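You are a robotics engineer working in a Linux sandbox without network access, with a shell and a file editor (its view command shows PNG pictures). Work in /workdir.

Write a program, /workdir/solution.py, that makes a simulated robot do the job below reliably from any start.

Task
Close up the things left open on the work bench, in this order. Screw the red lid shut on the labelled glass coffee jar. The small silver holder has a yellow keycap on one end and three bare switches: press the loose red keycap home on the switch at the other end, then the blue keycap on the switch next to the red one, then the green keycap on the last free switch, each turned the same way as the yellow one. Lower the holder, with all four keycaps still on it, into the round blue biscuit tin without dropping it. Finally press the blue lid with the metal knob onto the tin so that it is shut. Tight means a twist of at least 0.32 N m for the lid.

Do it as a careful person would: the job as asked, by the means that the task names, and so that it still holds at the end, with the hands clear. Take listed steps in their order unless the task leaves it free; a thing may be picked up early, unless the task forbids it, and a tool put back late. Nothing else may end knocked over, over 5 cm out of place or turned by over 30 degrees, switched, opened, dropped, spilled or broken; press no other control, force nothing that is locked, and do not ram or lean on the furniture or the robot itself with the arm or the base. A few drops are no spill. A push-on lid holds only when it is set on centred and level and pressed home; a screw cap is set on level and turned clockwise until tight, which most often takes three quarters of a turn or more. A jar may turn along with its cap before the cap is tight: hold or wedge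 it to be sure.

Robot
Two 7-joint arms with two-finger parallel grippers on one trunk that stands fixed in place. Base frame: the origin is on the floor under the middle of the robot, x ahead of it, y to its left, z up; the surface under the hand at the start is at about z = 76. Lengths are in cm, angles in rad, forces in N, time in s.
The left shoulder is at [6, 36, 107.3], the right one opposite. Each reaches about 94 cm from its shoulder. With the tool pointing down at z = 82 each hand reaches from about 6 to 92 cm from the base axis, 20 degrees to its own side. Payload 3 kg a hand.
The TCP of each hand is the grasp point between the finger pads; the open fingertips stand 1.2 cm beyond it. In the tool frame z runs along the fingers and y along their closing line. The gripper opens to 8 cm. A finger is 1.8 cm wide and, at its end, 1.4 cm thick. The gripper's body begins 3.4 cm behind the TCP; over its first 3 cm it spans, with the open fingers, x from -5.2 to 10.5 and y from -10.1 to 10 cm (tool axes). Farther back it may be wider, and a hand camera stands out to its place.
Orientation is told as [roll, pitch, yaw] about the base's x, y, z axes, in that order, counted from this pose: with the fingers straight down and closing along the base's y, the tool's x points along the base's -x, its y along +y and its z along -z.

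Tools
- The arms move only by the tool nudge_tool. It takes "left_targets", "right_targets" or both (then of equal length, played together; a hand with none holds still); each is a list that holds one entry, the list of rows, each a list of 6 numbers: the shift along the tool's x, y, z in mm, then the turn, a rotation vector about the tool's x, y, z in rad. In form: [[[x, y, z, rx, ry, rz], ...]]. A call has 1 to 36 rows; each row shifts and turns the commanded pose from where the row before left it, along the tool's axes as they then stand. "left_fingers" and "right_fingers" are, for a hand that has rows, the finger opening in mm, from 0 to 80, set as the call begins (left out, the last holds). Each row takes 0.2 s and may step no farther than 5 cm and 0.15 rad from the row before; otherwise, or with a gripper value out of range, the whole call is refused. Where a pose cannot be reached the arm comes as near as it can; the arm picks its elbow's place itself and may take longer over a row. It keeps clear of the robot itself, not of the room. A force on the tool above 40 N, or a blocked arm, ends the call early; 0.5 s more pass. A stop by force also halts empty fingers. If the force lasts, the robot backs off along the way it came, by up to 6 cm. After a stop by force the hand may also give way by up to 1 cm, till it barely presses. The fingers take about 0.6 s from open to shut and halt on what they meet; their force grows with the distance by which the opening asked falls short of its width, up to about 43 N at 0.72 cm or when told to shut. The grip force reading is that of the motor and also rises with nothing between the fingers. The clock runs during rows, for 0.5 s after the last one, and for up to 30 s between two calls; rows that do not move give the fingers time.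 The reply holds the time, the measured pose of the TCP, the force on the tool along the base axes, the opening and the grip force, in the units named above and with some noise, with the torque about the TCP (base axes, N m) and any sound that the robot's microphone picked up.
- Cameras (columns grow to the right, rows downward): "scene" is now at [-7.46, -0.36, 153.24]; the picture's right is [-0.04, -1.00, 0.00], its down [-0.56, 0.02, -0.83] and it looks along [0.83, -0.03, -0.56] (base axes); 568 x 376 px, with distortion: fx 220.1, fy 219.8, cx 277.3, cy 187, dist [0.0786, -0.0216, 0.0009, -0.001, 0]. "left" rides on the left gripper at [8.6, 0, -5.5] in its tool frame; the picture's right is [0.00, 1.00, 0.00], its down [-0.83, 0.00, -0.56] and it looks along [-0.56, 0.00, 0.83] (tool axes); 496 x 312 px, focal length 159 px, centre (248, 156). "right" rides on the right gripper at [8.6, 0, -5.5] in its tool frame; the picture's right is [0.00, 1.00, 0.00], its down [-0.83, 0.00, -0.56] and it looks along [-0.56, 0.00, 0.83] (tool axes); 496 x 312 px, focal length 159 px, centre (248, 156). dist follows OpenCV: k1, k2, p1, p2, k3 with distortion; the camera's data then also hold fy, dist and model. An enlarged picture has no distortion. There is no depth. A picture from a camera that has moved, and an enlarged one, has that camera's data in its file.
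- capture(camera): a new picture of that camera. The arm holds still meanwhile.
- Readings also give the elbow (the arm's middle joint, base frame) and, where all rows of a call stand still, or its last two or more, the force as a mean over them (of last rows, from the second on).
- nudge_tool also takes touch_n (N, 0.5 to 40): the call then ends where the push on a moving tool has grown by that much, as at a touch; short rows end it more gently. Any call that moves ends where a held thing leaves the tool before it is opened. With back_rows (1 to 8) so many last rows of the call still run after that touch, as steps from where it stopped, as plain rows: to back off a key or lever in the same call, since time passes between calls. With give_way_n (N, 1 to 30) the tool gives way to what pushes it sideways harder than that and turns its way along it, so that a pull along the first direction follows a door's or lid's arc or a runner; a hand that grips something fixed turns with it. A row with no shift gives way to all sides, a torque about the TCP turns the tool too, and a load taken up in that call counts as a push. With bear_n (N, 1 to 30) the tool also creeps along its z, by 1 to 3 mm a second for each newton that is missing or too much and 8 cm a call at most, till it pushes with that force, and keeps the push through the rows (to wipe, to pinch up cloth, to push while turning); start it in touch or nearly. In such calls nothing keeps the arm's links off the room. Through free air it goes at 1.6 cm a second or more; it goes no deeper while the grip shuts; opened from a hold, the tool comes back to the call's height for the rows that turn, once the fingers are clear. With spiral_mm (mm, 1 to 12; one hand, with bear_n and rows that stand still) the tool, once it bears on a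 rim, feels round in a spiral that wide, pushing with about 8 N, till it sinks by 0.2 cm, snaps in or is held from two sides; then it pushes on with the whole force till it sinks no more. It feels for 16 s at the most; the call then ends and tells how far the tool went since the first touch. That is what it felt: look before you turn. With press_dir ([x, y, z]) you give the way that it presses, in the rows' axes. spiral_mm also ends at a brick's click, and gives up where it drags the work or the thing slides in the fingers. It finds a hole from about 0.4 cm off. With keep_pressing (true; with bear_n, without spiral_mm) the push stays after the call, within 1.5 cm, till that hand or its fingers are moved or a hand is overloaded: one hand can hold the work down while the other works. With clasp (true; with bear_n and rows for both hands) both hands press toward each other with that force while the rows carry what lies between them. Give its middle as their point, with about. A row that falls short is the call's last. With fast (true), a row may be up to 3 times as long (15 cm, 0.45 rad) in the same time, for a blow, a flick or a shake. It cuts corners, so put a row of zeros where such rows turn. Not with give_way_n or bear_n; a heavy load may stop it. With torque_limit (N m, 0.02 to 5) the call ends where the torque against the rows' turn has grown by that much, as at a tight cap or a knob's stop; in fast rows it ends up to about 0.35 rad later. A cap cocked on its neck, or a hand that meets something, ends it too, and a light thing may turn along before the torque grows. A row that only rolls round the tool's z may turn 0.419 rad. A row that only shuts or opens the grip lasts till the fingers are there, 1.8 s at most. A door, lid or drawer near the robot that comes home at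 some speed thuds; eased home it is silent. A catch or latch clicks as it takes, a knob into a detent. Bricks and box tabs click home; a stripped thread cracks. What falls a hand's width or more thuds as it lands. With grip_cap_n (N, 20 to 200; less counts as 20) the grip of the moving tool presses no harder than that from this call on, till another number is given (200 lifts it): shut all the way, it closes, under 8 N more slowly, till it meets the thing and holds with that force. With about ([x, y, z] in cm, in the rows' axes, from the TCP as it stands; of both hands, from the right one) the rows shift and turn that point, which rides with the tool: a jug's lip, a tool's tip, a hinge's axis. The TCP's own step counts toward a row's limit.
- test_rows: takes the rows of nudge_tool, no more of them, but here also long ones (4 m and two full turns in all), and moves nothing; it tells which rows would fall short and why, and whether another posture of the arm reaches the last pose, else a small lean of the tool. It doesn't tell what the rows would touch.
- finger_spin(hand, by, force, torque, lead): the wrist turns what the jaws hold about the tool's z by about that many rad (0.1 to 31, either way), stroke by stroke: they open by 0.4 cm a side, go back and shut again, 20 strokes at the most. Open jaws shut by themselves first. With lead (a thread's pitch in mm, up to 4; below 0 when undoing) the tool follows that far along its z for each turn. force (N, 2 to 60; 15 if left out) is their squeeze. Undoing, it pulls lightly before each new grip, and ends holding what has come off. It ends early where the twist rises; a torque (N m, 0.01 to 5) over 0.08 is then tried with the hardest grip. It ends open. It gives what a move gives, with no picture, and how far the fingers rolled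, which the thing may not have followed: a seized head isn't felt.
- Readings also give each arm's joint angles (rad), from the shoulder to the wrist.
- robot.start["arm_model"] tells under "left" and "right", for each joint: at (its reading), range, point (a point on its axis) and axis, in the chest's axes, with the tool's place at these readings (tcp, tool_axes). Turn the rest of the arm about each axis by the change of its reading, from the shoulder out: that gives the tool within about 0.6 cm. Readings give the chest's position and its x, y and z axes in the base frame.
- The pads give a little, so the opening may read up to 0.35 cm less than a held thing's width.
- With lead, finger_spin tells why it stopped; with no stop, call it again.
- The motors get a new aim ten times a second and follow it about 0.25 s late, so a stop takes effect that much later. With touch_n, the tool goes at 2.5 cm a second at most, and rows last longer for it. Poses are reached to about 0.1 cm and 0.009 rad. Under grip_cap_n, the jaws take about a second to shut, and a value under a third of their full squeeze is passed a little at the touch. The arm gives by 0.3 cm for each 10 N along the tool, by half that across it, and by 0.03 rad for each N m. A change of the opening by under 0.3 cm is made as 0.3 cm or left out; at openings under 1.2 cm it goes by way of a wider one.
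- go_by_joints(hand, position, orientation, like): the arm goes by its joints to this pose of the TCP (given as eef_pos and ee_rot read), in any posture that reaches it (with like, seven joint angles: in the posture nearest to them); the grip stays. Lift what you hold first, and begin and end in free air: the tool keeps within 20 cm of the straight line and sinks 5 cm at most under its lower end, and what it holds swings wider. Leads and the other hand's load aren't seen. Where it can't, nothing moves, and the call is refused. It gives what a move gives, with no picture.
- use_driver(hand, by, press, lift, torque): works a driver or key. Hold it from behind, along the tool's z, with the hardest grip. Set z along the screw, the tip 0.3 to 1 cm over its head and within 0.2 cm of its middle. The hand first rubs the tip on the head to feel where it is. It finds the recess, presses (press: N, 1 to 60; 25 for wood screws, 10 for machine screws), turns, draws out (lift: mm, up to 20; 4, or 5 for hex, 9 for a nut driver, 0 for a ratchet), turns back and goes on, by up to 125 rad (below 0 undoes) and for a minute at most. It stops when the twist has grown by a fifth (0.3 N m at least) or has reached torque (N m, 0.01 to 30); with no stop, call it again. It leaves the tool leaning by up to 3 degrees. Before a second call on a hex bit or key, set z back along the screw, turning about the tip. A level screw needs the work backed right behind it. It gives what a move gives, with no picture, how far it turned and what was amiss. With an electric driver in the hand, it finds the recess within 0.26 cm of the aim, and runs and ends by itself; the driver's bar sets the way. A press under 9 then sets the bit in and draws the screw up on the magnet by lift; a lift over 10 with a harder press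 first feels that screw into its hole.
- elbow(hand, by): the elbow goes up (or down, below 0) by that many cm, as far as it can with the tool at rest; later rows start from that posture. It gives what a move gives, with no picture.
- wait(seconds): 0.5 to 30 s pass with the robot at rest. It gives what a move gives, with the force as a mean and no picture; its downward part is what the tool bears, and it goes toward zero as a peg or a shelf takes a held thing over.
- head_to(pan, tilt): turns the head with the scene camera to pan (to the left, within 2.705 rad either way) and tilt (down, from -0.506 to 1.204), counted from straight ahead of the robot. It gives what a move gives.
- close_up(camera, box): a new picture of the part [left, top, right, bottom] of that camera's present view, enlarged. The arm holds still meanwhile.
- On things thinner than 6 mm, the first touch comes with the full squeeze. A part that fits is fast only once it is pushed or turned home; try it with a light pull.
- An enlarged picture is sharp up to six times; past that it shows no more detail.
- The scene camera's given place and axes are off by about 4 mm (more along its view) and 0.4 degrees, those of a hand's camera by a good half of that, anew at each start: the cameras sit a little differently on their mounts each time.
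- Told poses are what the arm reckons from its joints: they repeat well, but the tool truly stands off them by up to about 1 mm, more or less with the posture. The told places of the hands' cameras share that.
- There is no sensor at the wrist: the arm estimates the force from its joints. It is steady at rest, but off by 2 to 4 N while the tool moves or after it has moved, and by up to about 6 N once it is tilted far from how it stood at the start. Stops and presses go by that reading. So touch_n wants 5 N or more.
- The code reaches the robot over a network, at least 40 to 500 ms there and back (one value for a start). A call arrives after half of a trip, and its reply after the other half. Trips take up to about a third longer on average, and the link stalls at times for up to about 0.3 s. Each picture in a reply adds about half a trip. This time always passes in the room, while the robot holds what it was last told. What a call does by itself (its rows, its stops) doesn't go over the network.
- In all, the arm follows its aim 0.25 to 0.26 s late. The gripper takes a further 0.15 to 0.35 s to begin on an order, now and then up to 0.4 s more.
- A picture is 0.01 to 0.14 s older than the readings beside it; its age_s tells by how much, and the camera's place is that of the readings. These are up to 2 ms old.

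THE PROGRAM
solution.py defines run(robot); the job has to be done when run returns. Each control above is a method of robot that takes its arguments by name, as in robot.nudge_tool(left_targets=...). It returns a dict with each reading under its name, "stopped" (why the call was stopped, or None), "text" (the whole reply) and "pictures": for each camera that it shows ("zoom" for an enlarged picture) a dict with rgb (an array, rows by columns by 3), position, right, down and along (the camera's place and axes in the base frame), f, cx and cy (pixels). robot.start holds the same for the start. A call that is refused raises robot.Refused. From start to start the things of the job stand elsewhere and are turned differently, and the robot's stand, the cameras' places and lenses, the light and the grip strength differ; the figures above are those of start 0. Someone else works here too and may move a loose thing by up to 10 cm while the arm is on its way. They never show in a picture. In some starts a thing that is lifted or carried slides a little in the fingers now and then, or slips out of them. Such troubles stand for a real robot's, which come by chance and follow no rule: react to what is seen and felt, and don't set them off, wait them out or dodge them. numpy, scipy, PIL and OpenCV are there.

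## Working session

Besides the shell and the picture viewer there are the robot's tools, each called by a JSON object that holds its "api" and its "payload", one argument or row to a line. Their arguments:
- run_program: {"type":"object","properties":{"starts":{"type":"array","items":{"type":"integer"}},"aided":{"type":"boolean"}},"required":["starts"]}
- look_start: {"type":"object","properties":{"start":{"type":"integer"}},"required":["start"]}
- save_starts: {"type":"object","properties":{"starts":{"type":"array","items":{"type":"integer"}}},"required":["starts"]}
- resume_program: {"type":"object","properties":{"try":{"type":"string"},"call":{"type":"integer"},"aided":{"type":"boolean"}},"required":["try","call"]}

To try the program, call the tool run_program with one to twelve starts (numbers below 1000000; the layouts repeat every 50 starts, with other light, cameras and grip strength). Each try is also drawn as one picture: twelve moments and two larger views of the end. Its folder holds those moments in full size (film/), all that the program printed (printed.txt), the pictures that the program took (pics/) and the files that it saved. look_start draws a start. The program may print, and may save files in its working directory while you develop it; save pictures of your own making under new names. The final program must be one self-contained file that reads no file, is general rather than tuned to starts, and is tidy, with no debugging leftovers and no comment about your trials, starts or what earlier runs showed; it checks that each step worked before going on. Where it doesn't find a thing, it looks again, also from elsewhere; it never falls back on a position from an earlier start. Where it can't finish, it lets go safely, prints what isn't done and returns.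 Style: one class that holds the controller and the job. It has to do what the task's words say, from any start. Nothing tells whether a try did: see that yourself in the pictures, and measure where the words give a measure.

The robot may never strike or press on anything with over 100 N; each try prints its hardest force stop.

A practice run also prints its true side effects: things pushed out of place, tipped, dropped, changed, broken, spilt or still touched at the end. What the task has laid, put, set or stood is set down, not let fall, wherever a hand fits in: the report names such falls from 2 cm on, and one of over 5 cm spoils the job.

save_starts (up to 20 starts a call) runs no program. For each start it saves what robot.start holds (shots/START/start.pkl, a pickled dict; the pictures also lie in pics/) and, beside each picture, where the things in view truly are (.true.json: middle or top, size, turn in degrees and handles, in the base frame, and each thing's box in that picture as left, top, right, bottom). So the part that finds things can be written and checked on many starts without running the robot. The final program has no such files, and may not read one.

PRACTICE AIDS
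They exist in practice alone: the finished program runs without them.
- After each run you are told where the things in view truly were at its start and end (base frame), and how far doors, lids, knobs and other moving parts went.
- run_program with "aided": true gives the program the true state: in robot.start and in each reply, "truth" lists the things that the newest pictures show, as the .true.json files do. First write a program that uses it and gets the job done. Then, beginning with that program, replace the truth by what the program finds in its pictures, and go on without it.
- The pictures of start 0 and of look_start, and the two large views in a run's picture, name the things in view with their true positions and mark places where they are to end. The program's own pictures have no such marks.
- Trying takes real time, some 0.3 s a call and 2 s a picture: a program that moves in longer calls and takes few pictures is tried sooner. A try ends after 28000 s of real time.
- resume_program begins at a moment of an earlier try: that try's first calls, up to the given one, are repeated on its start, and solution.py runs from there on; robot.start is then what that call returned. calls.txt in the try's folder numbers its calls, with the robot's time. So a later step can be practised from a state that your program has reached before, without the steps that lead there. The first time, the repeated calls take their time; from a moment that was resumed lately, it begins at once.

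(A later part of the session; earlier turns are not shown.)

```bash
cd /workdir && ls && cat vs.sh && cat lab3.py && wc -l parts/* && ls -d tries/* runs/* 2>/dev/null | tail -12
```

```text
__pycache__
build.sh
cal.pkl
cal.py
cal2.pkl
data.py
dev.py
dev_old.py
ed.py
ev.py
ev2.py
ev3.py
ev4.py
ev5.py
ev6.py
ev7.py
ev8.py
ev9.py
ident.py
job.py
kin.py
lab.py
lab2.py
lab3.py
last.sh
let.py
let2.py
lg.sh
lib.py
mont.py
mp.py
parts
parts_aided_v1
pics
rect.py
runs
shots
sm.sh
sn.py
sol_aided.py
sol_dev.py
solution.py
start0
tinclear.py
tr.py
vis0.py
vp.py
vs.sh
vw.py
for d in /workdir/runs/$1*; do echo "== $d"; grep -h "${2:-TROUBLE\|REFUSED\|DRIFT\|ERR\|INHAND\|search\|FOUND\|locate Q\|letter\|mount_e\|passed its\|held thing left}" $d/log.txt | sed 's/  */ /g;s/array//g' | cut -c1-${3:-260} | uniq | head -${4:-90}; done
import dev
from dev import *
class Lab(Logged):
    """drop each cap somewhere awkward, then fit it"""
    def spoil(s,cap,rng,mode):
        s.inspect(cap)
        def choose():
            return [o for o in s.grips(cap)][0][1:]
        hand,grip=s.fetch(cap,choose); place=s.held[hand][2]; H=s.places['holder']
        if mode==0:
            c=place[:3]+[0,0,0]
        else:
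            c=H[:3]+heading(H[3])*(SWITCH[cap]+rng.uniform(-1,1))+heading(H[3]+PI/2)*rng.uniform(-1,1)*(1 if mode==1 else 2.5)+[0,0,1.2]
        az=s.azimuth(hand,c)
        pose=np.r_[c+[0,0,4.2],az+PI+rng.uniform(-.6,.6)*0-SIDE[hand]*0+SIDE[hand]*rng.uniform(0,1),0,0]
        s.travel(hand,pose); pose[4]=rng.uniform(.7,1.0) if mode==0 else rng.uniform(0,.8); s.move(hand,pose)
        s.let_go(hand,place); log('SPOILT',mode); s.recover(); s.look_around()
    def run(s):
        rng=np.random.default_rng(int(abs(s.aim['right'][0])*1000))
        s.survey()
        for k,cap in enumerate(CAPS):
            try:
                s.arrange_holder(); s.spoil(cap,rng,(k+rng.integers(3))%3)
            except Trouble as e: log('LABTROUBLE',e); s.recover(); s.look_around()
            if not s.attempt(lambda:s.fit_keycap(cap),4): print('not done',cap); break
        s.finish()
  125 parts/00_head.py
  303 parts/05_pictures.py
  146 parts/10_arms.py
  266 parts/20_plan.py
  194 parts/30_jar.py
  107 parts/40_caps.py
  122 parts/50_tin.py
  226 parts/60_eyes.py
   54 parts/90_job.py
 1543 total
runs/032_start3
runs/033_start0
runs/033_start3
runs/034_start0
runs/034_start10
runs/034_start11
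runs/034_start14
runs/034_start15
runs/034_start5
runs/035_start53
runs/035_start56
runs/035_start60
```

```bash
cd /workdir && cat parts/00_head.py parts/05_pictures.py
```

```text
"""Screw the coffee jar shut, fit three keycaps, pack their holder into the tin and shut the tin.

Lengths are in cm and angles in rad, in the base frame.
A pose of a hand is [x, y, z, yaw, pitch, roll]; a positive pitch raises the camera's side.
A place of a thing is [x, y, z of its underside, yaw].
A grip is a hand's pose on a thing: (shift along its x, height over its underside, yaw, pitch).
"""
from contextlib import contextmanager, suppress
from itertools import combinations, product, takewhile

import cv2
import numpy as np
from scipy import ndimage
from scipy.optimize import least_squares
from scipy.spatial import ConvexHull
from scipy.spatial.transform import Rotation

PI = np.pi
HANDS = ('left', 'right')
SIDE = {'left': 1, 'right': -1}
OTHER = {'left': 'right', 'right': 'left'}
DOWN = np.diag([-1.0, 1.0, -1.0])
UP = np.array([0, 0, 1.0, 0, 0, 0])
TURN = np.array([0, 0, 0, 1.0, 0, 0])

# The robot.
TIP = 1.2                           # fingertips beyond the TCP
WRIST_BACK, WRIST_OUT = 20.7, 8.8   # the wrist, behind the TCP and off the tool's axis
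STRETCH = 69.5                      # most that is asked between shoulder and wrist
TWIST = (-3.4, 2.0)                 # used range of the last joint
SIDE_POSTURE = np.array([0.34, 0.46, -0.19, 2.0, -2.46, 0.91, -0.34])

# The things.
TABLE = 76.0
CAPS = ('red keycap', 'blue keycap', 'green keycap')
SWITCH = {'red keycap': -3.9, 'blue keycap': -1.3, 'green keycap': 1.3, 'yellow keycap': 3.9}
CAP_SEAT, CAP_HEIGHT = 2.0, 0.95    # a fitted keycap's underside over the holder's; its height
SWITCH_TOP, DECK = 1.92, 1.6        # heights on the holder
ON_SIDE = 1.81                      # the tilt of a keycap that lies on one of its sloping sides
TIPPING = (-0.3, 0.8)               # the hand's pitches between which it tips such a keycap over
SKEWS = (0, 0.18, -0.18, 0.35, -0.35)   # how far off square the fingers may meet a keycap
JAR_RIM, JAR_WAIST, LID_SEAT = 16.3, 6.3, 14.35
TIN_FLOOR, TIN_RIM, TIN_SEAT = 0.4, 8.5, 7.05
CLUTTER_HEIGHT = 4.0
# Upright cylinders that enclose each thing: (shift along its x, radius, height).
BULK = {'jar': [(0, 4.0, 13.0), (0, 3.3, 16.8)],
        'red lid': [(0, 3.3, 2.6)],
        'tin': [(0, 9.8, TIN_RIM)],
        'blue lid': [(0, 10.1, 1.8), (0, 1.1, 3.4)],
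        'holder': [(x, 2.6, 2.95) for x in (-4.4, -2.2, 0, 2.2, 4.4)],
        **{cap: [(0, 1.15, 1.0)] for cap in CAPS}}
# How each thing is taken: finger opening in mm, least and most gap when held, height to look from.
HANDLING = {'jar': (80, 6.0, 6.8, 7.0), 'red lid': (80, 6.0, 6.8, 8.0),
            'blue lid': (46, 1.7, 2.3, 8.0), 'holder': (58, 3.8, 4.45, 7.0),
            **{cap: (28, 0.9, 2.5, 4.5) for cap in CAPS}}

# The grid of the map of the bench.
MAP_X, MAP_Y, CELL = (25.0, 105.0), (-60.0, 80.0), 0.5


class Trouble(Exception):
    """A step did not go as planned."""


def wrap(angle):
    return (angle + PI) % (2 * PI) - PI


def heading(yaw):
    return np.array([np.cos(yaw), np.sin(yaw), 0.0])


def tool_axes(pose):
    return Rotation.from_euler('ZXY', [pose[3], pose[5], pose[4]]).as_matrix() @ DOWN


def pose_on(place, grip):
    shift, height, yaw, pitch = grip
    return np.r_[place[:3] + shift * heading(place[3]) + [0, 0, height], place[3] + yaw, pitch, 0]


def low_grip(shift, gap, yaw, pitch):
    """The grip that leaves a gap between the fingertips and the level of the thing's underside."""
    return shift, gap + TIP * np.cos(pitch) + 0.9 * np.sin(abs(pitch)), yaw, pitch


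def squared(name, grip):
    """The grip that results: a keycap turns square to the fingers as they shut."""
    shift, height, yaw, pitch = grip
    return shift, height, round(2 * yaw / PI) * PI / 2 if name in CAPS else yaw, pitch


def ring(radius, z, count=16):
    angles = np.arange(count) * 2 * PI / count
    return np.c_[radius * np.cos(angles), radius * np.sin(angles), np.full(count, float(z))]


def between(start, end, step, turn):
    """Evenly spaced poses from after start up to end."""
    change = end - start
    count = max(1, np.linalg.norm(change[:3]) / step, np.linalg.norm(change[3:]) / turn)
    count = int(np.ceil(count - 1e-6))
    return [start + change * (i + 1) / count for i in range(count)]


def hand_points(opening):
    """Points on the hand's outline in the tool frame, at a finger opening in mm."""
    half = opening / 20
    fingers = product((-0.9, 0.9), (-1, 1), ((0, TIP), (1.4, TIP), (2.0, -1.0), (2.7, -3.4)))
    points = [(x, side * (half + out), z) for x, side, (out, z) in fingers]
    for y in np.linspace(-10.2, 10.2, 13):
        thick = 3.2 - 0.9 * (y / 10.2) ** 2
        points += [(side * x, y, z) for side in (-1, 1)
                   for x, z in ((1.8, -3.4), (thick, -5.0), (thick, -10.0))]
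    points += product([-5.2], (-1.8, 0, 1.8), (-4.4, -9.0))
    points += [(x, y, z) for y in (-1.2, 1.2)
               for x, z in ((9.0, -4.6), (7.2, -6.0), (11.0, -6.6), (5.0, -8.0))]
    return np.vstack([points, ring(5.3, -11.0), ring(5.3, -15.0)])


# The wrist housing: outward from the shoulder, to the left, and toward the fingers.
WRIST_POINTS = np.array([(5.3 * np.sin(a), y, 5.3 * np.cos(a))
                         for a in np.linspace(-1.5, 1.5, 7) for y in np.linspace(-12, 5.5, 6)])


# A view is a dict: the camera's eye, axes, f and centre, and the picture's tone, which is the
# logarithm of its white-balanced colours, or NaN where the hand or its load is in the way.

GREY_OVER_WOOD = np.array([-0.15, 0.0, 0.28])
FINGER_PROFILE = ((-0.05, 1.3), (1.5, 1.3), (2.1, -1), (-0.05, -1.3), (3, -3.6), (0.3, -3.6))
FINE = 0.25     # the grid on which things are searched for


def block(length, width, *heights):
    return np.array(list(product((-length / 2, length / 2), (-width / 2, width / 2), heights)))


def drum(radius, *heights):
    return np.vstack([ring(radius, z, 48) for z in heights])


def patch(x, y):
    return np.array(list(product(np.arange(x[0], x[1] + 0.01, FINE), np.arange(y[0], y[1] + 0.01, FINE))))


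def disc(radius, hole=0.0):
    points = patch((-radius, radius), (-radius, radius))
    return points[abs(np.hypot(*points.T) - (radius + hole) / 2) <= (radius - hole) / 2]


def band(radius):
    return disc(radius + 0.3, radius - 0.3)


def hue(cap):
    return cap.split()[0]


KEYCAP = np.vstack([block(1.725, 1.725, 0, 0.05), block(1.24, 1.24, 1.01)])
RED_LID = np.vstack([drum(3.25, 0), drum(3.19, 2.49)])
SWITCH_BODY = block(1.135, 1.135, 1.65, 1.95)
# The convex parts whose outlines give a thing's place, each with its colour.
OUTLINES = {'red lid': [(RED_LID, 'red')],
            'jar': [(drum(3.11, 15.7), 'dark')],
            'shut jar': [(RED_LID + [0, 0, 14.07], 'red')],
            'tin': [(drum(9.87, 0, 8.41), '-wood')],
            'blue lid': [(drum(9.97, 0, 1.47), 'blue'),
                         (np.vstack([drum(0.99, 3.16), drum(0.86, 3.35)]), 'grey')],
            'holder': [(np.vstack([block(11.56, 4.09, 0), block(11.72, 4.08, 1.2, 1.6)]), '-wood')],
            **{cap: [(KEYCAP, hue(cap))] for cap in SWITCH}}
# How each thing is looked at: the height and the radius of the part shown, and the least quality of a fit.
SIGHT = {'red lid': (1.3, 5.0, 0.5), 'jar': (15.7, 5.0, 0.42), 'tin': (8.5, 12.0, 0.28),
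         'blue lid': (2.0, 11.0, 0.35), 'holder': (2.0, 7.5, 0.55), **{cap: (0.6, 2.2, 0.55) for cap in CAPS}}
# How each thing looks from above: (colour, height, where around its middle, weight).
LOOKS = {'red lid': [('red', 1.3, disc(3.0), 1), ('-red', 1.3, band(4.6), 4), ('wood', 0, band(4.8), 1)],
         'jar': [('coffee', 10.6, disc(3.4), 2), ('-coffee', 10.6, band(4.8), 2),
                 ('wood', 0, band(5.0), 2), ('dull', 1, disc(3.4), 0.7)],
         'shut jar': [('red', 15.4, disc(3.0), 2), ('-red', 15.4, band(4.6), 4)],
         'tin': [('grey', 8.5, disc(9), 2), ('-grey', 8.5, band(10.8), 2),
                 ('-wood', 0, disc(9.3, 7), 1), ('wood', 0, band(11.5), 0.5)],
         'blue lid': [('blue', 1.2, disc(9.5, 2.5), 2), ('-blue', 1.2, band(11.3), 2)],
         'holder': [('grey', 1.3, np.vstack([patch((-5.5, 5.5), y) for y in ((1.1, 1.6), (-1.6, -1.1))]), 1),
                    ('yellow', 2.5, disc(0.5) + [3.9, 0], 1),
                    ('wood', 0.8, np.vstack([side * patch(x, y) for side in (-1, 1) for x, y in
                                             (((-6, 6), (3.2, 3.5)), ((7.2, 7.5), (-2, 2)))]), 2)],
         **{cap: [(hue(cap), 0.5, disc(0.6), 1), ('-' + hue(cap), 0.5, band(1.7), 4), ('wood', 0, band(2.2), 1)]
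            for cap in CAPS},
         **{'raised ' + cap: [(hue(cap), 2.4, disc(0.6), 1), ('-' + hue(cap), 2.4, band(1.7), 4)] for cap in CAPS}}
# The strokes of the keycaps' letters, in mm from the middle of the cap, upright along its y.
LETTERS = {'red keycap': [(-3.1, 3.1), (-1.7, -1.9), (0, 3.1), (1.7, -1.9), (3.1, 3.1)],
           'blue keycap': [(-2.7, -2.6), (0, 3.9), (2.7, -2.6), (1.8, -0.5), (-1.8, -0.5)],
           'green keycap': [(2.1, 2.7), (1.4, 3.5), (0, 3.8), (-1.5, 3.5), (-2.2, 2.3), (-1.5, 1.2), (1.6, 0.2),
                            (2.3, -1), (1.6, -2.2), (0, -2.5), (-1.6, -2.2), (-2.4, -1.3)],
           'yellow keycap': [(-2.2, 3.6), (0.4, 3.6), (1.9, 2.8), (2.5, 0.5), (1.9, -1.8), (0.4, -2.6),
                             (-2.2, -2.6), (-2.2, 3.6)]}


def camera_axes(picture):
    return np.array([picture[key] for key in ('right', 'down', 'along')]).T


def pixels(view, points):
    local = (points - view['eye']) @ view['axes']
    return view['centre'] + view['f'] * local[..., :2] / np.maximum(local[..., 2:], 0.05)


def sample(view, at):
    return cv2.remap(view['tone'], at.astype(np.float32), None, cv2.INTER_LINEAR, borderValue=(np.nan,) * 4)


def grid(x, y, z, cell):
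    xs, ys = np.meshgrid(np.arange(*x, cell), np.arange(*y, cell), indexing='ij')
    return np.dstack([xs, ys, np.full(xs.shape, z)])


def blur(image, sigma):
    seen = np.isfinite(image)
    total = cv2.GaussianBlur(np.where(seen, image, 0).astype(np.float32), (0, 0), sigma)
    weight = cv2.GaussianBlur(seen.astype(np.float32), (0, 0), sigma)
    return np.where(seen, total / np.maximum(weight, 1e-6), np.nan)


def large_parts(mask, least):
    labels, _ = ndimage.label(mask)
    return mask & (np.bincount(labels.ravel())[labels] >= least)


def ramp(value, none, full):
    return np.clip((value - none) / (full - none), 0, 1)


def colour(tone, name):
    """How far each pixel has the named colour, from 0 to 1; a leading minus asks the opposite."""
    if name[0] == '-':
        return 1 - colour(tone, name[1:])
    r, g, b = np.moveaxis(tone, -1, 0)
    return {'wood': lambda: ramp(np.hypot(r - g + GREY_OVER_WOOD[0], b - g + GREY_OVER_WOOD[2]), 0.22, 0.1),
            'grey': lambda: ramp(np.hypot(r - g, b - g), 0.24, 0.1),
            'red': lambda: ramp(np.minimum(r - g, r + b - 2 * g), 0.0, 0.5),
            'green': lambda: ramp(g - np.maximum(r, b), 0.03, 0.35),
            'blue': lambda: ramp(np.minimum(b - g, b - r), 0.05, 0.3),
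            'yellow': lambda: ramp(np.minimum(r, g) - b, 0.4, 0.8),
            'dark': lambda: -(r + g + b) / 2.1,
            'dull': lambda: (np.maximum(colour(tone, '-wood'), ramp(g, -0.5, -1.0))
                             * ramp(np.hypot(r - g, b - g), 0.6, 0.4)),
            'coffee': lambda: (np.maximum(0.6 * colour(tone, 'grey'), ramp(g, -0.4, -0.9))
                               * ramp(np.hypot(r - g, b - g), 0.5, 0.35))}[name]()


def colour_cast(views):
    """The tone that grey has in these views, from the wood that fills most of them."""
    plane = grid((45, 85), (-30, 50), TABLE, 1)
    tones = np.vstack([sample(view, pixels(view, plane)).reshape(-1, 3) for view in views])
    tones = tones[np.isfinite(tones[:, 0])]
    chroma = tones - tones[:, 1:2]
    for spread in (np.inf, 0.2, 0.1, 0.1):
        usual = np.median(chroma, axis=0)
        close = np.linalg.norm(chroma - usual, axis=1) < spread
        tones, chroma = tones[close], chroma[close]
    return (np.median(tones, axis=0) + GREY_OVER_WOOD).astype(np.float32)


def corrected(view, error):
    """The view with its camera shifted (cm) and turned (twentieths of a rad) in its own axes."""
    turn = Rotation.from_rotvec(error[3:] / 20).as_matrix()
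    return {**view, 'eye': view['eye'] + view['axes'] @ error[:3], 'axes': view['axes'] @ turn}


def grain(view, plane, cell, sigma):
    """The wood's grain in a view, and how it changes with each of the camera's six errors."""
    tone, rays = sample(view, pixels(view, plane)), plane - view['eye']
    wood = (colour(tone, 'wood') > 0.5) & (np.linalg.norm(rays, axis=2) < -1.6 * rays[..., 2])
    wood = cv2.morphologyEx(wood.astype(np.uint8), cv2.MORPH_CLOSE, np.ones((3, 3)))
    light = np.where(cv2.erode(wood, np.ones((5, 5))), tone.mean(axis=2), np.nan)
    pattern = blur(light, sigma / cell) - blur(light, 3 * sigma / cell)
    pattern /= np.sqrt(blur(pattern ** 2, 2 / cell) + 1e-5)
    slope = np.dstack(np.gradient(pattern, cell))[::2, ::2]
    layers = [pattern[::2, ::2]]
    for step in 0.01 * np.eye(6):
        moved = corrected(view, step)
        turned = rays[::2, ::2] @ view['axes'] @ moved['axes'].T
        shift = moved['eye'] + turned * (TABLE - moved['eye'][2]) / turned[..., 2:] - plane[::2, ::2]
        layers.append((slope * shift[..., :2]).sum(axis=2) / 0.01)
    return np.dstack(layers).reshape(-1, 7)


def mount_error(views):
    """The correction of a hand's camera under which all its views agree on the wood's grain."""
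    plane, error, prior = grid((36, 96), (-45, 65), TABLE, 0.2), np.zeros(6), 300 * np.eye(6)
    for sigma in (0.7, 0.7, 0.7, 0.4, 0.4, 0.4, 0.2, 0.2, 0.2, 0.2):
        grains = [grain(corrected(view, error), plane, 0.2, sigma) for view in views]
        rows = [first - second for first, second in combinations(grains, 2)]
        rows = np.vstack([part[np.isfinite(part).all(axis=1)] for part in rows])
        weighted = (rows[:, 1:] / (1 + (rows[:, :1] / 0.7) ** 2)).T
        error += 1.3 * np.linalg.solve(weighted @ rows[:, 1:] + prior, weighted @ rows[:, 0] - prior @ error)
    return error


def colour_map(views, name, plane):
    """The sum and the weight of a colour on a level plane, over the views that look down on it."""
    total = weight = most = 0
    for view in views:
        rays = plane - view['eye']
        value = colour(sample(view, pixels(view, plane)), name)
        trust = np.isfinite(value) * ramp(rays[..., 2] ** 2 / (rays ** 2).sum(axis=2), 0.12, 0.37)
        total, weight = total + trust * np.nan_to_num(value), weight + trust
        most = np.fmax(most, np.where(trust > 0, value, 0))
    if name[0] == '-' or name == 'wood':
        total = (total + most * weight) / 2     # a background may be hidden in some views
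    return total.astype(np.float32), weight.astype(np.float32)


def search(views, look, allowed, yaws=(0.0,)):
    """The score and the place of the best match of a look among the allowed cells of the map."""
    maps = [colour_map(views, name, grid(MAP_X, MAP_Y, TABLE + height, FINE)) for name, height, _, _ in look]
    scores = np.repeat([allowed], len(yaws), axis=0).astype(np.float32)
    for score, yaw in zip(scores, yaws):
        for (total, weight), (_, _, points, power) in zip(maps, look):
            cells = np.round(points @ [heading(yaw)[:2], heading(yaw + PI / 2)[:2]] / FINE).astype(int)
            half = abs(cells).max()
            kernel = np.zeros((2 * half + 1,) * 2, np.float32)
            np.add.at(kernel, tuple((cells + half).T), 1 / len(cells))
            total, weight = (cv2.filter2D(layer, -1, kernel, borderType=cv2.BORDER_CONSTANT)
                             for layer in (total, weight))
            score *= np.maximum(0, total / np.maximum(weight, 0.3)) ** power
    turn, *cell = np.unravel_index(scores.argmax(), scores.shape)
    return scores.max(), np.r_[grid(MAP_X, MAP_Y, TABLE, FINE)[tuple(cell)], yaws[turn]]


def placed(points, pose):
    return pose[:3] + points @ Rotation.from_euler('ZXY', [pose[3], pose[5], pose[4]]).as_matrix().T


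def edge_points(view, points, name, reach, count=64):
    """Spots round a convex body's outline and where, within reach of each, its colour ends.

    Gives the spots as blends of the points, their outward normals (scaled to turn pixels into cm),
    the edges found, and how many spots were in sight.
    """
    at = pixels(view, points)
    order = ConvexHull(at).vertices
    order = np.r_[order, order[0]]
    length = np.r_[0, np.cumsum(np.linalg.norm(np.diff(at[order], axis=0), axis=1))]
    along = np.interp((np.arange(count) + 0.5) / count * length[-1], length, np.arange(len(order)))
    first, second, part = order[along.astype(int)], order[along.astype(int) + 1], along[:, None] % 1
    blend = np.eye(len(points))[first] * (1 - part) + np.eye(len(points))[second] * part
    normal = (at[second] - at[first]) @ [[0, -1], [1, 0]]
    normal /= np.linalg.norm(normal, axis=1, keepdims=True)
    scale = view['f'] / max((points.mean(axis=0) - view['eye']) @ view['axes'][:, 2], 1.0)
    width = np.ceil(reach * scale) + 3
    steps = np.arange(-width, width + 0.1, 0.5)
    start = pixels(view, blend @ points)
    profile = colour(sample(view, start[:, None] + steps[:, None] * normal[:, None]), name)
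    drop = -6.25 * ndimage.gaussian_filter1d(profile, 2.5, axis=1, order=1, mode='nearest', truncate=2.5)
    seen = np.isfinite(drop[:, len(steps) // 2])
    drop = np.nan_to_num(drop) * (1 - 0.3 * (steps / width) ** 2)
    edges = start + steps[drop.argmax(axis=1), None] * normal
    good = seen & (drop.max(axis=1) > 0.25)
    return blend[good], normal[good] / scale, edges[good], seen.sum()


def fit_outline(view, parts, start, free, reach):
    """Fit the free values of a body's pose to its outline.

    Gives the share of the outline in sight that then lies on an edge, and the pose.
    """
    pose, free = np.array(start, float), list(free)

    def misses(values):
        trial = pose.copy()
        trial[free] = values
        return [((pixels(view, blend @ placed(points, trial)) - edge) * normal).sum(axis=1)
                for (points, _), (blend, normal, edge, _) in zip(parts, edges)]

    for width in reach * np.array([1, 0.5, 0.25, 0.25]):
        edges = [edge_points(view, placed(points, pose), name, width) for points, name in parts]
        pose[free] = least_squares(lambda values: np.r_[(*misses(values), 0.02 * (values - pose[free]))],
                                   pose[free], loss='cauchy', f_scale=max(width / 4, 0.02), max_nfev=20).x
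    limit = max(0.05, 1.2 * np.linalg.norm(placed(parts[0][0], pose).mean(axis=0) - view['eye']) / view['f'])
    hits = sum((abs(miss) < limit).sum() for miss in misses(pose[free]))
    return hits / max(sum(seen for *_, seen in edges), 24 * len(parts)), pose


def locate(view, parts, place, turns=None):
    """The best (quality, pose) of a standing body near a place; with turns, its yaw is found too."""
    best, free = (0.0, np.r_[place, 0, 0]), (0, 1) if turns is None else (0, 1, 3)
    for shift, turn in product([np.zeros(3), *ring(0.7, 0, 6)], turns or [0]):
        fit = fit_outline(view, parts, np.r_[place[:3] + shift, place[3] + turn, 0, 0], free, 0.5)
        best = max(best, fit, key=lambda fit: fit[0])
        if best[0] > 0.8:
            break
    return fit_outline(view, parts, best[1], free, 0.25)


def toppled_keycap(tilt):
    """A keycap's corners when it is tipped about its y and lies on the table."""
    points = Rotation.from_euler('y', tilt).apply(KEYCAP)
    return points - [0, 0, points[:, 2].min()]


def blob(view, name, centre, radius):
    """The area and the middle of the largest patch of a colour on a level disc."""
    plane = grid((-radius, radius), (-radius, radius), 0, 0.1)
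    found = (colour(sample(view, pixels(view, plane + centre)), name) > 0.5) & (np.linalg.norm(plane, axis=2) < radius)
    labels, count = ndimage.label(found)
    if not count:
        return 0.0, centre
    largest = labels == 1 + np.bincount(labels.ravel())[1:].argmax()
    return 0.01 * largest.sum(), centre + plane[largest].mean(axis=0)


def read_letter(view, cap, pose, leeway=0.25):
    """How well a keycap's letter matches, for each quarter turn that the pose may be off by."""
    cell = 0.025
    strokes = np.zeros((37, 37), np.uint8)
    points = np.round(8 * (18 + 0.1 * np.array(LETTERS[cap])[:, ::-1] / cell)).astype(np.int32)
    cv2.polylines(strokes, [points], False, 255, 4, cv2.LINE_AA, 3)
    strokes = cv2.GaussianBlur(strokes.astype(np.float32), (0, 0), 1.0)
    top = grid((-0.6, 0.61), (-0.6, 0.61), 1.005, cell)
    shift = np.linalg.norm(top[18:-18, 18:-18, :2], axis=2)
    scores = []
    for turn in range(4):
        tone = sample(view, pixels(view, placed(top, pose + turn * PI / 2 * TURN)))
        white = np.nan_to_num(tone.min(axis=2) - tone.max(axis=2))
        scores.append((cv2.matchTemplate(white, strokes, cv2.TM_CCOEFF_NORMED) - (shift / leeway) ** 2).max())
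    return np.array(scores)
```

```bash
cd /workdir && cat parts/10_arms.py parts/20_plan.py
```

```text
class BenchJob:
    """Controller and job."""

    def __init__(self, robot):
        self.robot = robot
        self.state = dict(robot.start)
        model, chest = robot.start['arm_model'], np.array(robot.start['chest position'])
        self.shoulder = {hand: chest + model[hand]['point'][0] for hand in HANDS}
        self.aim = {hand: self.measured(hand) for hand in HANDS}
        self.opening = dict.fromkeys(HANDS, 80)
        self.held = dict.fromkeys(HANDS)        # (name, grip, where it was taken from)
        self.parked = dict.fromkeys(HANDS, False)
        self.bracing = None                     # the hand that lies sideways at the jar
        self.places = {}                        # where each free-standing thing is
        self.fitted = []                        # keycaps pressed home so far
        self.lid_on = False
        self.tilt = dict.fromkeys(BULK, 0.0)    # of a keycap that has toppled; None if it lies anyhow
        self.packed = False
        self.snaps = 0                          # heard so far
        self.overviews = 0
        self.pinched_at = 0.0                   # the held keycap's offset along the tool's x
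        self.jar_home = None
        self.legend_turn = 0.0                  # of the yellow keycap on the holder
        self.clutter = self.table_edge = np.full((2, 2), 99.0)      # distance maps
        self.cast = {hand: np.zeros(3, np.float32) for hand in HANDS}
        self.mount_error = {hand: np.zeros(6) for hand in HANDS}
        self.mount = {}                         # each camera's place and axes in its tool's frame
        for hand in HANDS:
            picture, axes = robot.start['pictures'][hand], tool_axes(self.aim[hand])
            self.mount[hand] = axes.T @ (picture['position'] - self.aim[hand][:3]), axes.T @ camera_axes(picture)

    # ---------------------------------------------------------------- arms

    def call(self, name, **arguments):
        reply = getattr(self.robot, name)(**arguments)
        self.state.update(reply)
        self.snaps += sum(line.startswith('heard') and ('snap' in line or 'click' in line)
                          for line in reply['text'].splitlines())
        return reply

    def gap(self, hand):
        return self.state[hand + '_finger_gap']

    def azimuth(self, hand, point):
        return np.arctan2(point[1] - self.shoulder[hand][1], point[0] - self.shoulder[hand][0])

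    def unwound(self, hand, pose):
        """The same pose, with its yaw counted as the last joint has to reach it."""
        pose = np.array(pose, float)
        middle = self.azimuth(hand, pose) + SIDE[hand] * np.mean(TWIST)
        pose[3] = middle + wrap(pose[3] - middle)
        return pose

    def measured(self, hand):
        turned = Rotation.from_euler('xyz', self.state[hand + '_ee_rot'])
        yaw, roll, pitch = turned.as_euler('ZXY')
        return self.unwound(hand, [*self.state[hand + '_eef_pos'], yaw, pitch, roll])

    def error(self, hand):
        error = self.aim[hand] - self.measured(hand)
        error[3:] = wrap(error[3:])
        return error

    def follow(self, hand, path, step=4.0, turn=0.13, rest=0, fingers=None, **options):
        """Go straight through the poses of the path; False if the robot stopped the move."""
        if fingers is not None:
            self.opening[hand] = fingers
            options[hand + '_fingers'] = fingers
        self.parked[hand] = False
        rows, now = [], self.aim[hand].copy()
        for goal in path:
            goal = self.unwound(hand, goal)
            if np.abs(goal - now).max() < 1e-6:
                continue
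            for pose in between(now, goal, step, turn):
                axes = tool_axes(now)
                twist = Rotation.from_matrix(axes.T @ tool_axes(pose)).as_rotvec()
                rows.append([*(10 * axes.T @ (pose - now)[:3]).tolist(), *twist.tolist()])
                now = pose
        rows += [[0.0] * 6] * max(rest, int(not rows))
        for first in range(0, len(rows), 36):
            targets = {hand + '_targets': [rows[first:first + 36]]}
            if self.call('nudge_tool', **targets, **options)['stopped']:
                self.aim[hand] = self.measured(hand)
                return False
        self.aim[hand] = now
        return True

    def move(self, hand, *path, **options):
        """A move through free air, which has to arrive with its load."""
        arrived = self.follow(hand, path, **options)
        self.check_hold(hand)
        if not arrived or np.linalg.norm(self.error(hand)[:3]) > 0.8:
            self.aim[hand] = self.measured(hand)
            raise Trouble(f'the {hand} hand did not get where it was sent')

    def settle(self, hand, limit=0.06, tries=3):
        """Take out what is left between the hand's aim and its measured pose."""
        for _ in range(tries):
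            aim, error = self.aim[hand].copy(), self.error(hand)
            if np.linalg.norm(error[:3] * [1, 1, 0.5]) < limit and np.linalg.norm(error[3:]) < 0.009:
                break
            self.move(hand, aim + 0.6 * error)
            self.aim[hand] = aim

    def set_fingers(self, hand, opening, rest=2):
        return self.follow(hand, [], fingers=opening, rest=rest)

    def lower(self, hand, z, step=0.25, touch=6):
        """Go down to z or to a touch; gives the height reached."""
        goal = self.aim[hand].copy()
        goal[2] = z
        self.follow(hand, [goal], step=step, touch_n=touch)
        return self.measured(hand)[2]

    def press(self, hand, depths, snaps):
        """Push down from a touch by these depths in turn until more snaps are heard, then ease off."""
        touch = self.aim[hand].copy()
        touch[2] = self.measured(hand)[2]
        for depth in depths:
            if self.snaps == snaps:
                self.follow(hand, [touch - depth * UP], step=0.1, rest=2)
        touch[2] = self.measured(hand)[2]
        self.follow(hand, [touch], step=0.2)
        return self.snaps > snaps

    def is_gripping(self, hand, name):
        _, least, most, _ = HANDLING[name]
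        return least < self.gap(hand) < most and self.state[hand + '_grasp_force'] > 2.5

    def check_hold(self, hand):
        if self.held[hand] and not self.is_gripping(hand, self.held[hand][0]):
            raise Trouble(f'the {self.held[hand][0]} slipped')

    def raise_elbow(self, hand):
        """Bring the elbow back up if it has drifted sideways."""
        across = heading(self.azimuth(hand, self.aim[hand]) + PI / 2)
        if abs((self.state[hand + '_elbow'] - self.shoulder[hand]) @ across) > 9:
            self.call('elbow', hand=hand, by=25)

    def park(self, hand):
        """Take a hand out of the way, to its own side."""
        if not self.parked[hand]:
            self.travel(hand, [38, 44 * SIDE[hand], TABLE + 32, 0, 0, 0], alone=False)
            self.parked[hand] = True

    # ------------------------------------------------------------ planning

    def nearer_hand(self, place):
        return min(HANDS, key=lambda hand: np.linalg.norm(place[:3] - self.shoulder[hand]))

    def wrist(self, hand, pose):
        """The wrist's position at this pose, and the way from there out to the tool's axis."""
        along = tool_axes(pose)[:, 2]
        behind = pose[:3] - WRIST_BACK * along
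        out = behind - self.shoulder[hand]
        out -= (out @ along) * along
        out /= np.linalg.norm(out)
        return behind - WRIST_OUT * out, out

    def slack(self, hand, pose):
        """How much reach is to spare at a pose; below 0 if the arm is not to go there."""
        wrist, out = self.wrist(hand, pose)
        axes = tool_axes(pose)
        twist = SIDE[hand] * np.arctan2(-out @ axes[:, 1], -out @ axes[:, 0])
        spare_twist = (TWIST[1] - TWIST[0]) / 2 - abs(wrap(twist - np.mean(TWIST)))
        distance = np.linalg.norm(wrist - self.shoulder[hand])
        return min(STRETCH - distance, distance - 22, 12 * spare_twist)

    @staticmethod
    def map_value(values, points):
        cells = (points[..., :2] - [MAP_X[0], MAP_Y[0]]) / CELL
        return ndimage.map_coordinates(values, np.moveaxis(cells, -1, 0), order=1, mode='nearest')

    def clearance(self, points, ignore=()):
        """The least distance from the points to the things and the clutter on the bench."""
        above = points[:, 2] - TABLE - CLUTTER_HEIGHT
        least = np.maximum(self.map_value(self.clutter, points), above).min()
        for name, place in self.places.items():
            if name in ignore:
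                continue
            for shift, radius, height in BULK[name]:
                offset = points - place[:3] - shift * heading(place[3])
                beside = np.hypot(offset[:, 0], offset[:, 1]) - radius
                least = min(least, np.maximum(beside, offset[:, 2] - height).min())
        return least

    def wrist_points(self, hand, pose):
        wrist, out = self.wrist(hand, pose)
        along = tool_axes(pose)[:, 2]
        return wrist + WRIST_POINTS @ np.array([out, np.cross(out, along), along])

    def arm_points(self, hand, pose, opening):
        return np.vstack([pose[:3] + hand_points(opening) @ tool_axes(pose).T,
                          self.wrist_points(hand, pose)])

    @staticmethod
    def footprint(name, place):
        return np.vstack([place[:3] + shift * heading(place[3]) + ring(radius * part, 0, 20)
                          for shift, radius, _ in BULK[name] for part in (1, 0.6, 0.2)])

    def merit(self, hand, pose, name):
        """How well a hand can work at a pose on the named thing; below 0 if it cannot."""
        slack = self.slack(hand, pose)
        if slack < 0:
            return slack
        ignore = [name]
        if name in CAPS and pose[2] > TABLE + DECK + 0.7 and abs(np.sin(pose[3] - self.places['holder'][3])) < 0.3:
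            ignore.append('holder')     # the fingers straddle the row of switches
        room = self.clearance(self.arm_points(hand, pose, HANDLING[name][0]), ignore) - 0.45
        return room if room < 0 else min(room, 1.5) + 0.3 * min(slack, 6)

    def is_clear(self, hand, pose, opening):
        """Whether the arm and its load can pass through a pose."""
        points, margin = self.arm_points(hand, pose, opening), 1.0
        if self.held[hand]:
            name, (shift, height, yaw, _), _ = self.held[hand]
            centre = pose[:3] - shift * heading(pose[3] - yaw) - [0, 0, height]
            points, margin = np.vstack([points, self.footprint(name, np.r_[centre, pose[3] - yaw])]), 0.4
        return self.clearance(points) > margin and self.slack(hand, pose) > -1.5

    def travel(self, hand, goal, alone=True, **options):
        """Go to a pose by the lowest clear way; a load stays low for as long as it can."""
        if alone:
            self.park(OTHER[hand])
        self.raise_elbow(hand)
        start, goal = self.aim[hand].copy(), self.unwound(hand, goal)
        opening = max(self.opening[hand], options.get('fingers', 0))
        lead = []
        if self.held[hand] and goal[2] > start[2] + 1:
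            poses = between(start, np.r_[goal[:2], start[2], goal[3:]], 1.0, 0.1)
            poses = list(takewhile(lambda pose: self.is_clear(hand, pose, opening), poses))
            lead = poses[-3:-2]
        for first in [*lead, start]:
            across = np.cross((goal - first)[:3], [0, 0, 1])
            across = np.r_[across / (np.linalg.norm(across) + 1e-6), 0, 0, 0]
            for more, detour in product((0, 1, 2, 3.5, 5, 7, 10, 14, 18, 22), (0, 4, -4, 8, -8, 13, -13)):
                path = [first.copy(), (first + goal) / 2 + detour * across, goal.copy()]
                for pose in path:
                    heights = np.arange(max(first[2], goal[2]) + more, pose[2], -1.0)
                    pose[2] = next((z for z in heights if self.slack(hand, np.r_[pose[:2], z, pose[3:]]) > -1), pose[2])
                poses = [path[0], *between(path[0], path[1], 1.5, 0.15),
                         *between(path[1], path[2], 1.5, 0.15)]
                if all(self.is_clear(hand, pose, opening) for pose in poses):
                    return self.move(hand, first, *path, goal, **options)
        raise Trouble(f'no clear way for the {hand} hand')

    def grips(self, name):
        """The (merit, hand, grip) by which a thing can be taken where it is, best first."""
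        place = self.places[name]
        if name in CAPS:
            turns = (0, 2) if self.tilt[name] == ON_SIDE else range(4)
            gap = DECK - SWITCH_TOP if place[2] > TABLE + 1 else 0
            grips = [low_grip(0, gap, turn * PI / 2 + skew, 0) for turn in turns for skew in SKEWS]
        elif name == 'holder':
            grips = [low_grip(shift, 0.55, yaw, pitch)
                     for shift in (0, -2.2, 2.2) for yaw in (0, PI) for pitch in (0, 0.26, -0.26)]
        else:
            height = {'red lid': 2.0, 'jar': LID_SEAT + 1.75, 'blue lid': 3.2}[name]
            grips = [(0, height, yaw, 0) for yaw in np.arange(24) * PI / 12]
        options = [(self.merit(hand, pose_on(place, grip), name), hand, grip)
                   for hand in HANDS for grip in grips]
        return self.ranked(name, options)

    @staticmethod
    def ranked(name, options, least=0.0):
        """The workable (merit, hand, grip), best first; plain grips count for more."""
        def rank(option):
            merit, _, (shift, _, yaw, pitch) = option
            askew = 1.5 * abs(np.sin(yaw)) + 0.5 * abs(np.sin(2 * yaw)) if name in CAPS else 0
            return 0.2 * abs(shift) + abs(pitch) + askew - merit

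        return sorted((option for option in options if option[0] >= least), key=rank)

    @contextmanager
    def imagined(self, name, place):
        """Plan as if a thing stood at another place."""
        before = dict(self.places)
        self.places[name] = place
        try:
            yield
        finally:
            self.places = before

    def is_free(self, name, place, margin=1.0):
        points = self.footprint(name, place)
        return (self.map_value(self.table_edge, points).min() > 2
                and self.clearance(points, [name]) > margin)

    def free_places(self, name, start, turns=(0,)):
        """Free places for a thing on the table, the nearest to start first."""
        steps = np.arange(-24, 25, 1.5)
        changes = np.array(list(product(steps, steps, [0], turns)))
        effort = np.hypot(changes[:, 0], changes[:, 1]) + 3 * np.abs(changes[:, 3])
        for change in changes[np.argsort(effort)][:2500]:
            place = np.r_[start[:2], TABLE, start[3]] + change
            if self.is_free(name, place, 2.5 if name in CAPS else 1.2):
                yield place

    # ------------------------------------------------------------ handling

    def fetch(self, name, choose):
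        """Take a thing once a look from over it confirms its place; choose() gives (hand, grip)."""
        opening, _, _, hover = HANDLING[name]
        for count in range(12):
            hand, grip = choose()
            expected, tilt = self.places[name].copy(), self.tilt[name]
            self.travel(hand, pose_on(expected, grip) + hover * UP, fingers=opening, rest=2)
            self.look(hand, name)
            change = self.places[name] - expected
            if (np.linalg.norm(change[:3]) < 1.2 and abs(wrap(change[3])) < 0.2 and self.tilt[name] == tilt
                    and self.merit(hand, pose_on(self.places[name], grip), name) > -0.25):
                if self.take(hand, name, grip):
                    if name not in CAPS or tilt != 0 or count > 7 or self.sits_firmly(hand):
                        return hand, squared(name, grip)
                    self.put_back(hand)
                self.look(hand, name)
        raise Trouble(f'the {name} cannot be taken')

    def take(self, hand, name, grip):
        """Go down on a thing from the hovering pose and grip it; back there if that fails."""
        pose = pose_on(self.places[name], grip)
        over = pose.copy()
        over[2] = self.aim[hand][2]
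        self.move(hand, over)
        short = 0.35 if name in CAPS else 0.0
        if self.lower(hand, pose[2] + short, step=0.45, touch=9) < pose[2] + short + 0.3:
            self.settle(hand)
            if name in CAPS:
                self.pinch_keycap(hand, name, pose)
            else:
                self.set_fingers(hand, 0, rest=5)
            if self.is_gripping(hand, name):
                self.held[hand] = (name, squared(name, grip), self.places.pop(name))
                return True
            self.set_fingers(hand, HANDLING[name][0], rest=3)
        self.move(hand, over, step=1.2, rest=1)
        return False

    def pinch_keycap(self, hand, cap, pose):
        """A keycap tapers and holds only at its lowest edge: pinch it lightly, tips on the ground."""
        self.set_fingers(hand, 19.5)
        for depth in (0.3, 0.55, 0.8):
            self.follow(hand, [pose - depth * UP], step=0.12, rest=1)
            if self.error(hand)[2] < -0.12:
                break
        pose = pose.copy()
        pose[2] = self.measured(hand)[2] - 0.04
        self.follow(hand, [pose], rest=1)
        for opening in (14.5, 11, 7.5) if self.tilt[cap] is None else (14.5,):
            if not self.is_gripping(hand, cap) or opening == 14.5:
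                self.set_fingers(hand, opening, rest=3)
        self.pinched_at = (self.measured(hand) - pose)[:3] @ heading(pose[3])
        self.follow(hand, [pose + 0.55 * UP], step=0.25, rest=2)

    def sits_firmly(self, hand):
        """A pinched keycap stays in the fingers once it has tilted flat against one pad."""
        quality, slide, roll = self.keycap_in_hand(hand)
        return quality > 0.55 and abs(roll) > 0.05 and abs(slide) < 0.15

    def put_back(self, hand):
        _, grip, place = self.held[hand]
        self.lower(hand, pose_on(place, grip)[2] - 0.1, step=0.15)
        self.let_go(hand, place)

    def let_go(self, hand, place=None):
        """Open the fingers and rise; the thing is then taken to be at the place given."""
        name = self.held[hand][0]
        self.held[hand] = None
        if place is not None:
            self.places[name] = place
        self.set_fingers(hand, HANDLING[name][0], rest=3)
        self.move(hand, self.aim[hand] + 4.0 * UP, step=1.2, rest=1)

    def set_down(self, hand, place):
        """Carry the held thing low over the table to a place, and stand it there."""
        name, grip, _ = self.held[hand]
        pose = pose_on(place, grip)
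        self.travel(hand, pose + 0.5 * UP, step=1.5, turn=0.1)
        self.lower(hand, pose[2] - (0.1 if name in CAPS else 0.4), step=0.15)
        self.let_go(hand, place)

    def relocate(self, name, good, turns=(0,), start=None):
        """Move a thing to the nearest free place at which good() holds."""
        plan = {}

        def choose():
            options = self.grips(name)
            origin = self.places[name] if start is None else start
            for place in self.free_places(name, origin, turns) if options else ():
                with self.imagined(name, place):
                    if not good():
                        continue
                for _, hand, grip in options:
                    if self.merit(hand, pose_on(place, squared(name, grip)), name) >= 0:
                        plan['place'] = place
                        return hand, grip
            raise Trouble(f'no way to move the {name} to a better place')

        hand, grip = self.fetch(name, choose)
        self.set_down(hand, plan['place'])
        self.look(hand, name)

    def make_room(self, wish, things=('jar',)):
        """If just one of these things keeps a wish from holding, stand it aside."""
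        for name in things:
            if name in self.places and not wish():
                with self.imagined(name, np.r_[0, 0, TABLE, 0]):
                    possible = wish()
                if possible:
                    self.relocate(name, wish)
```

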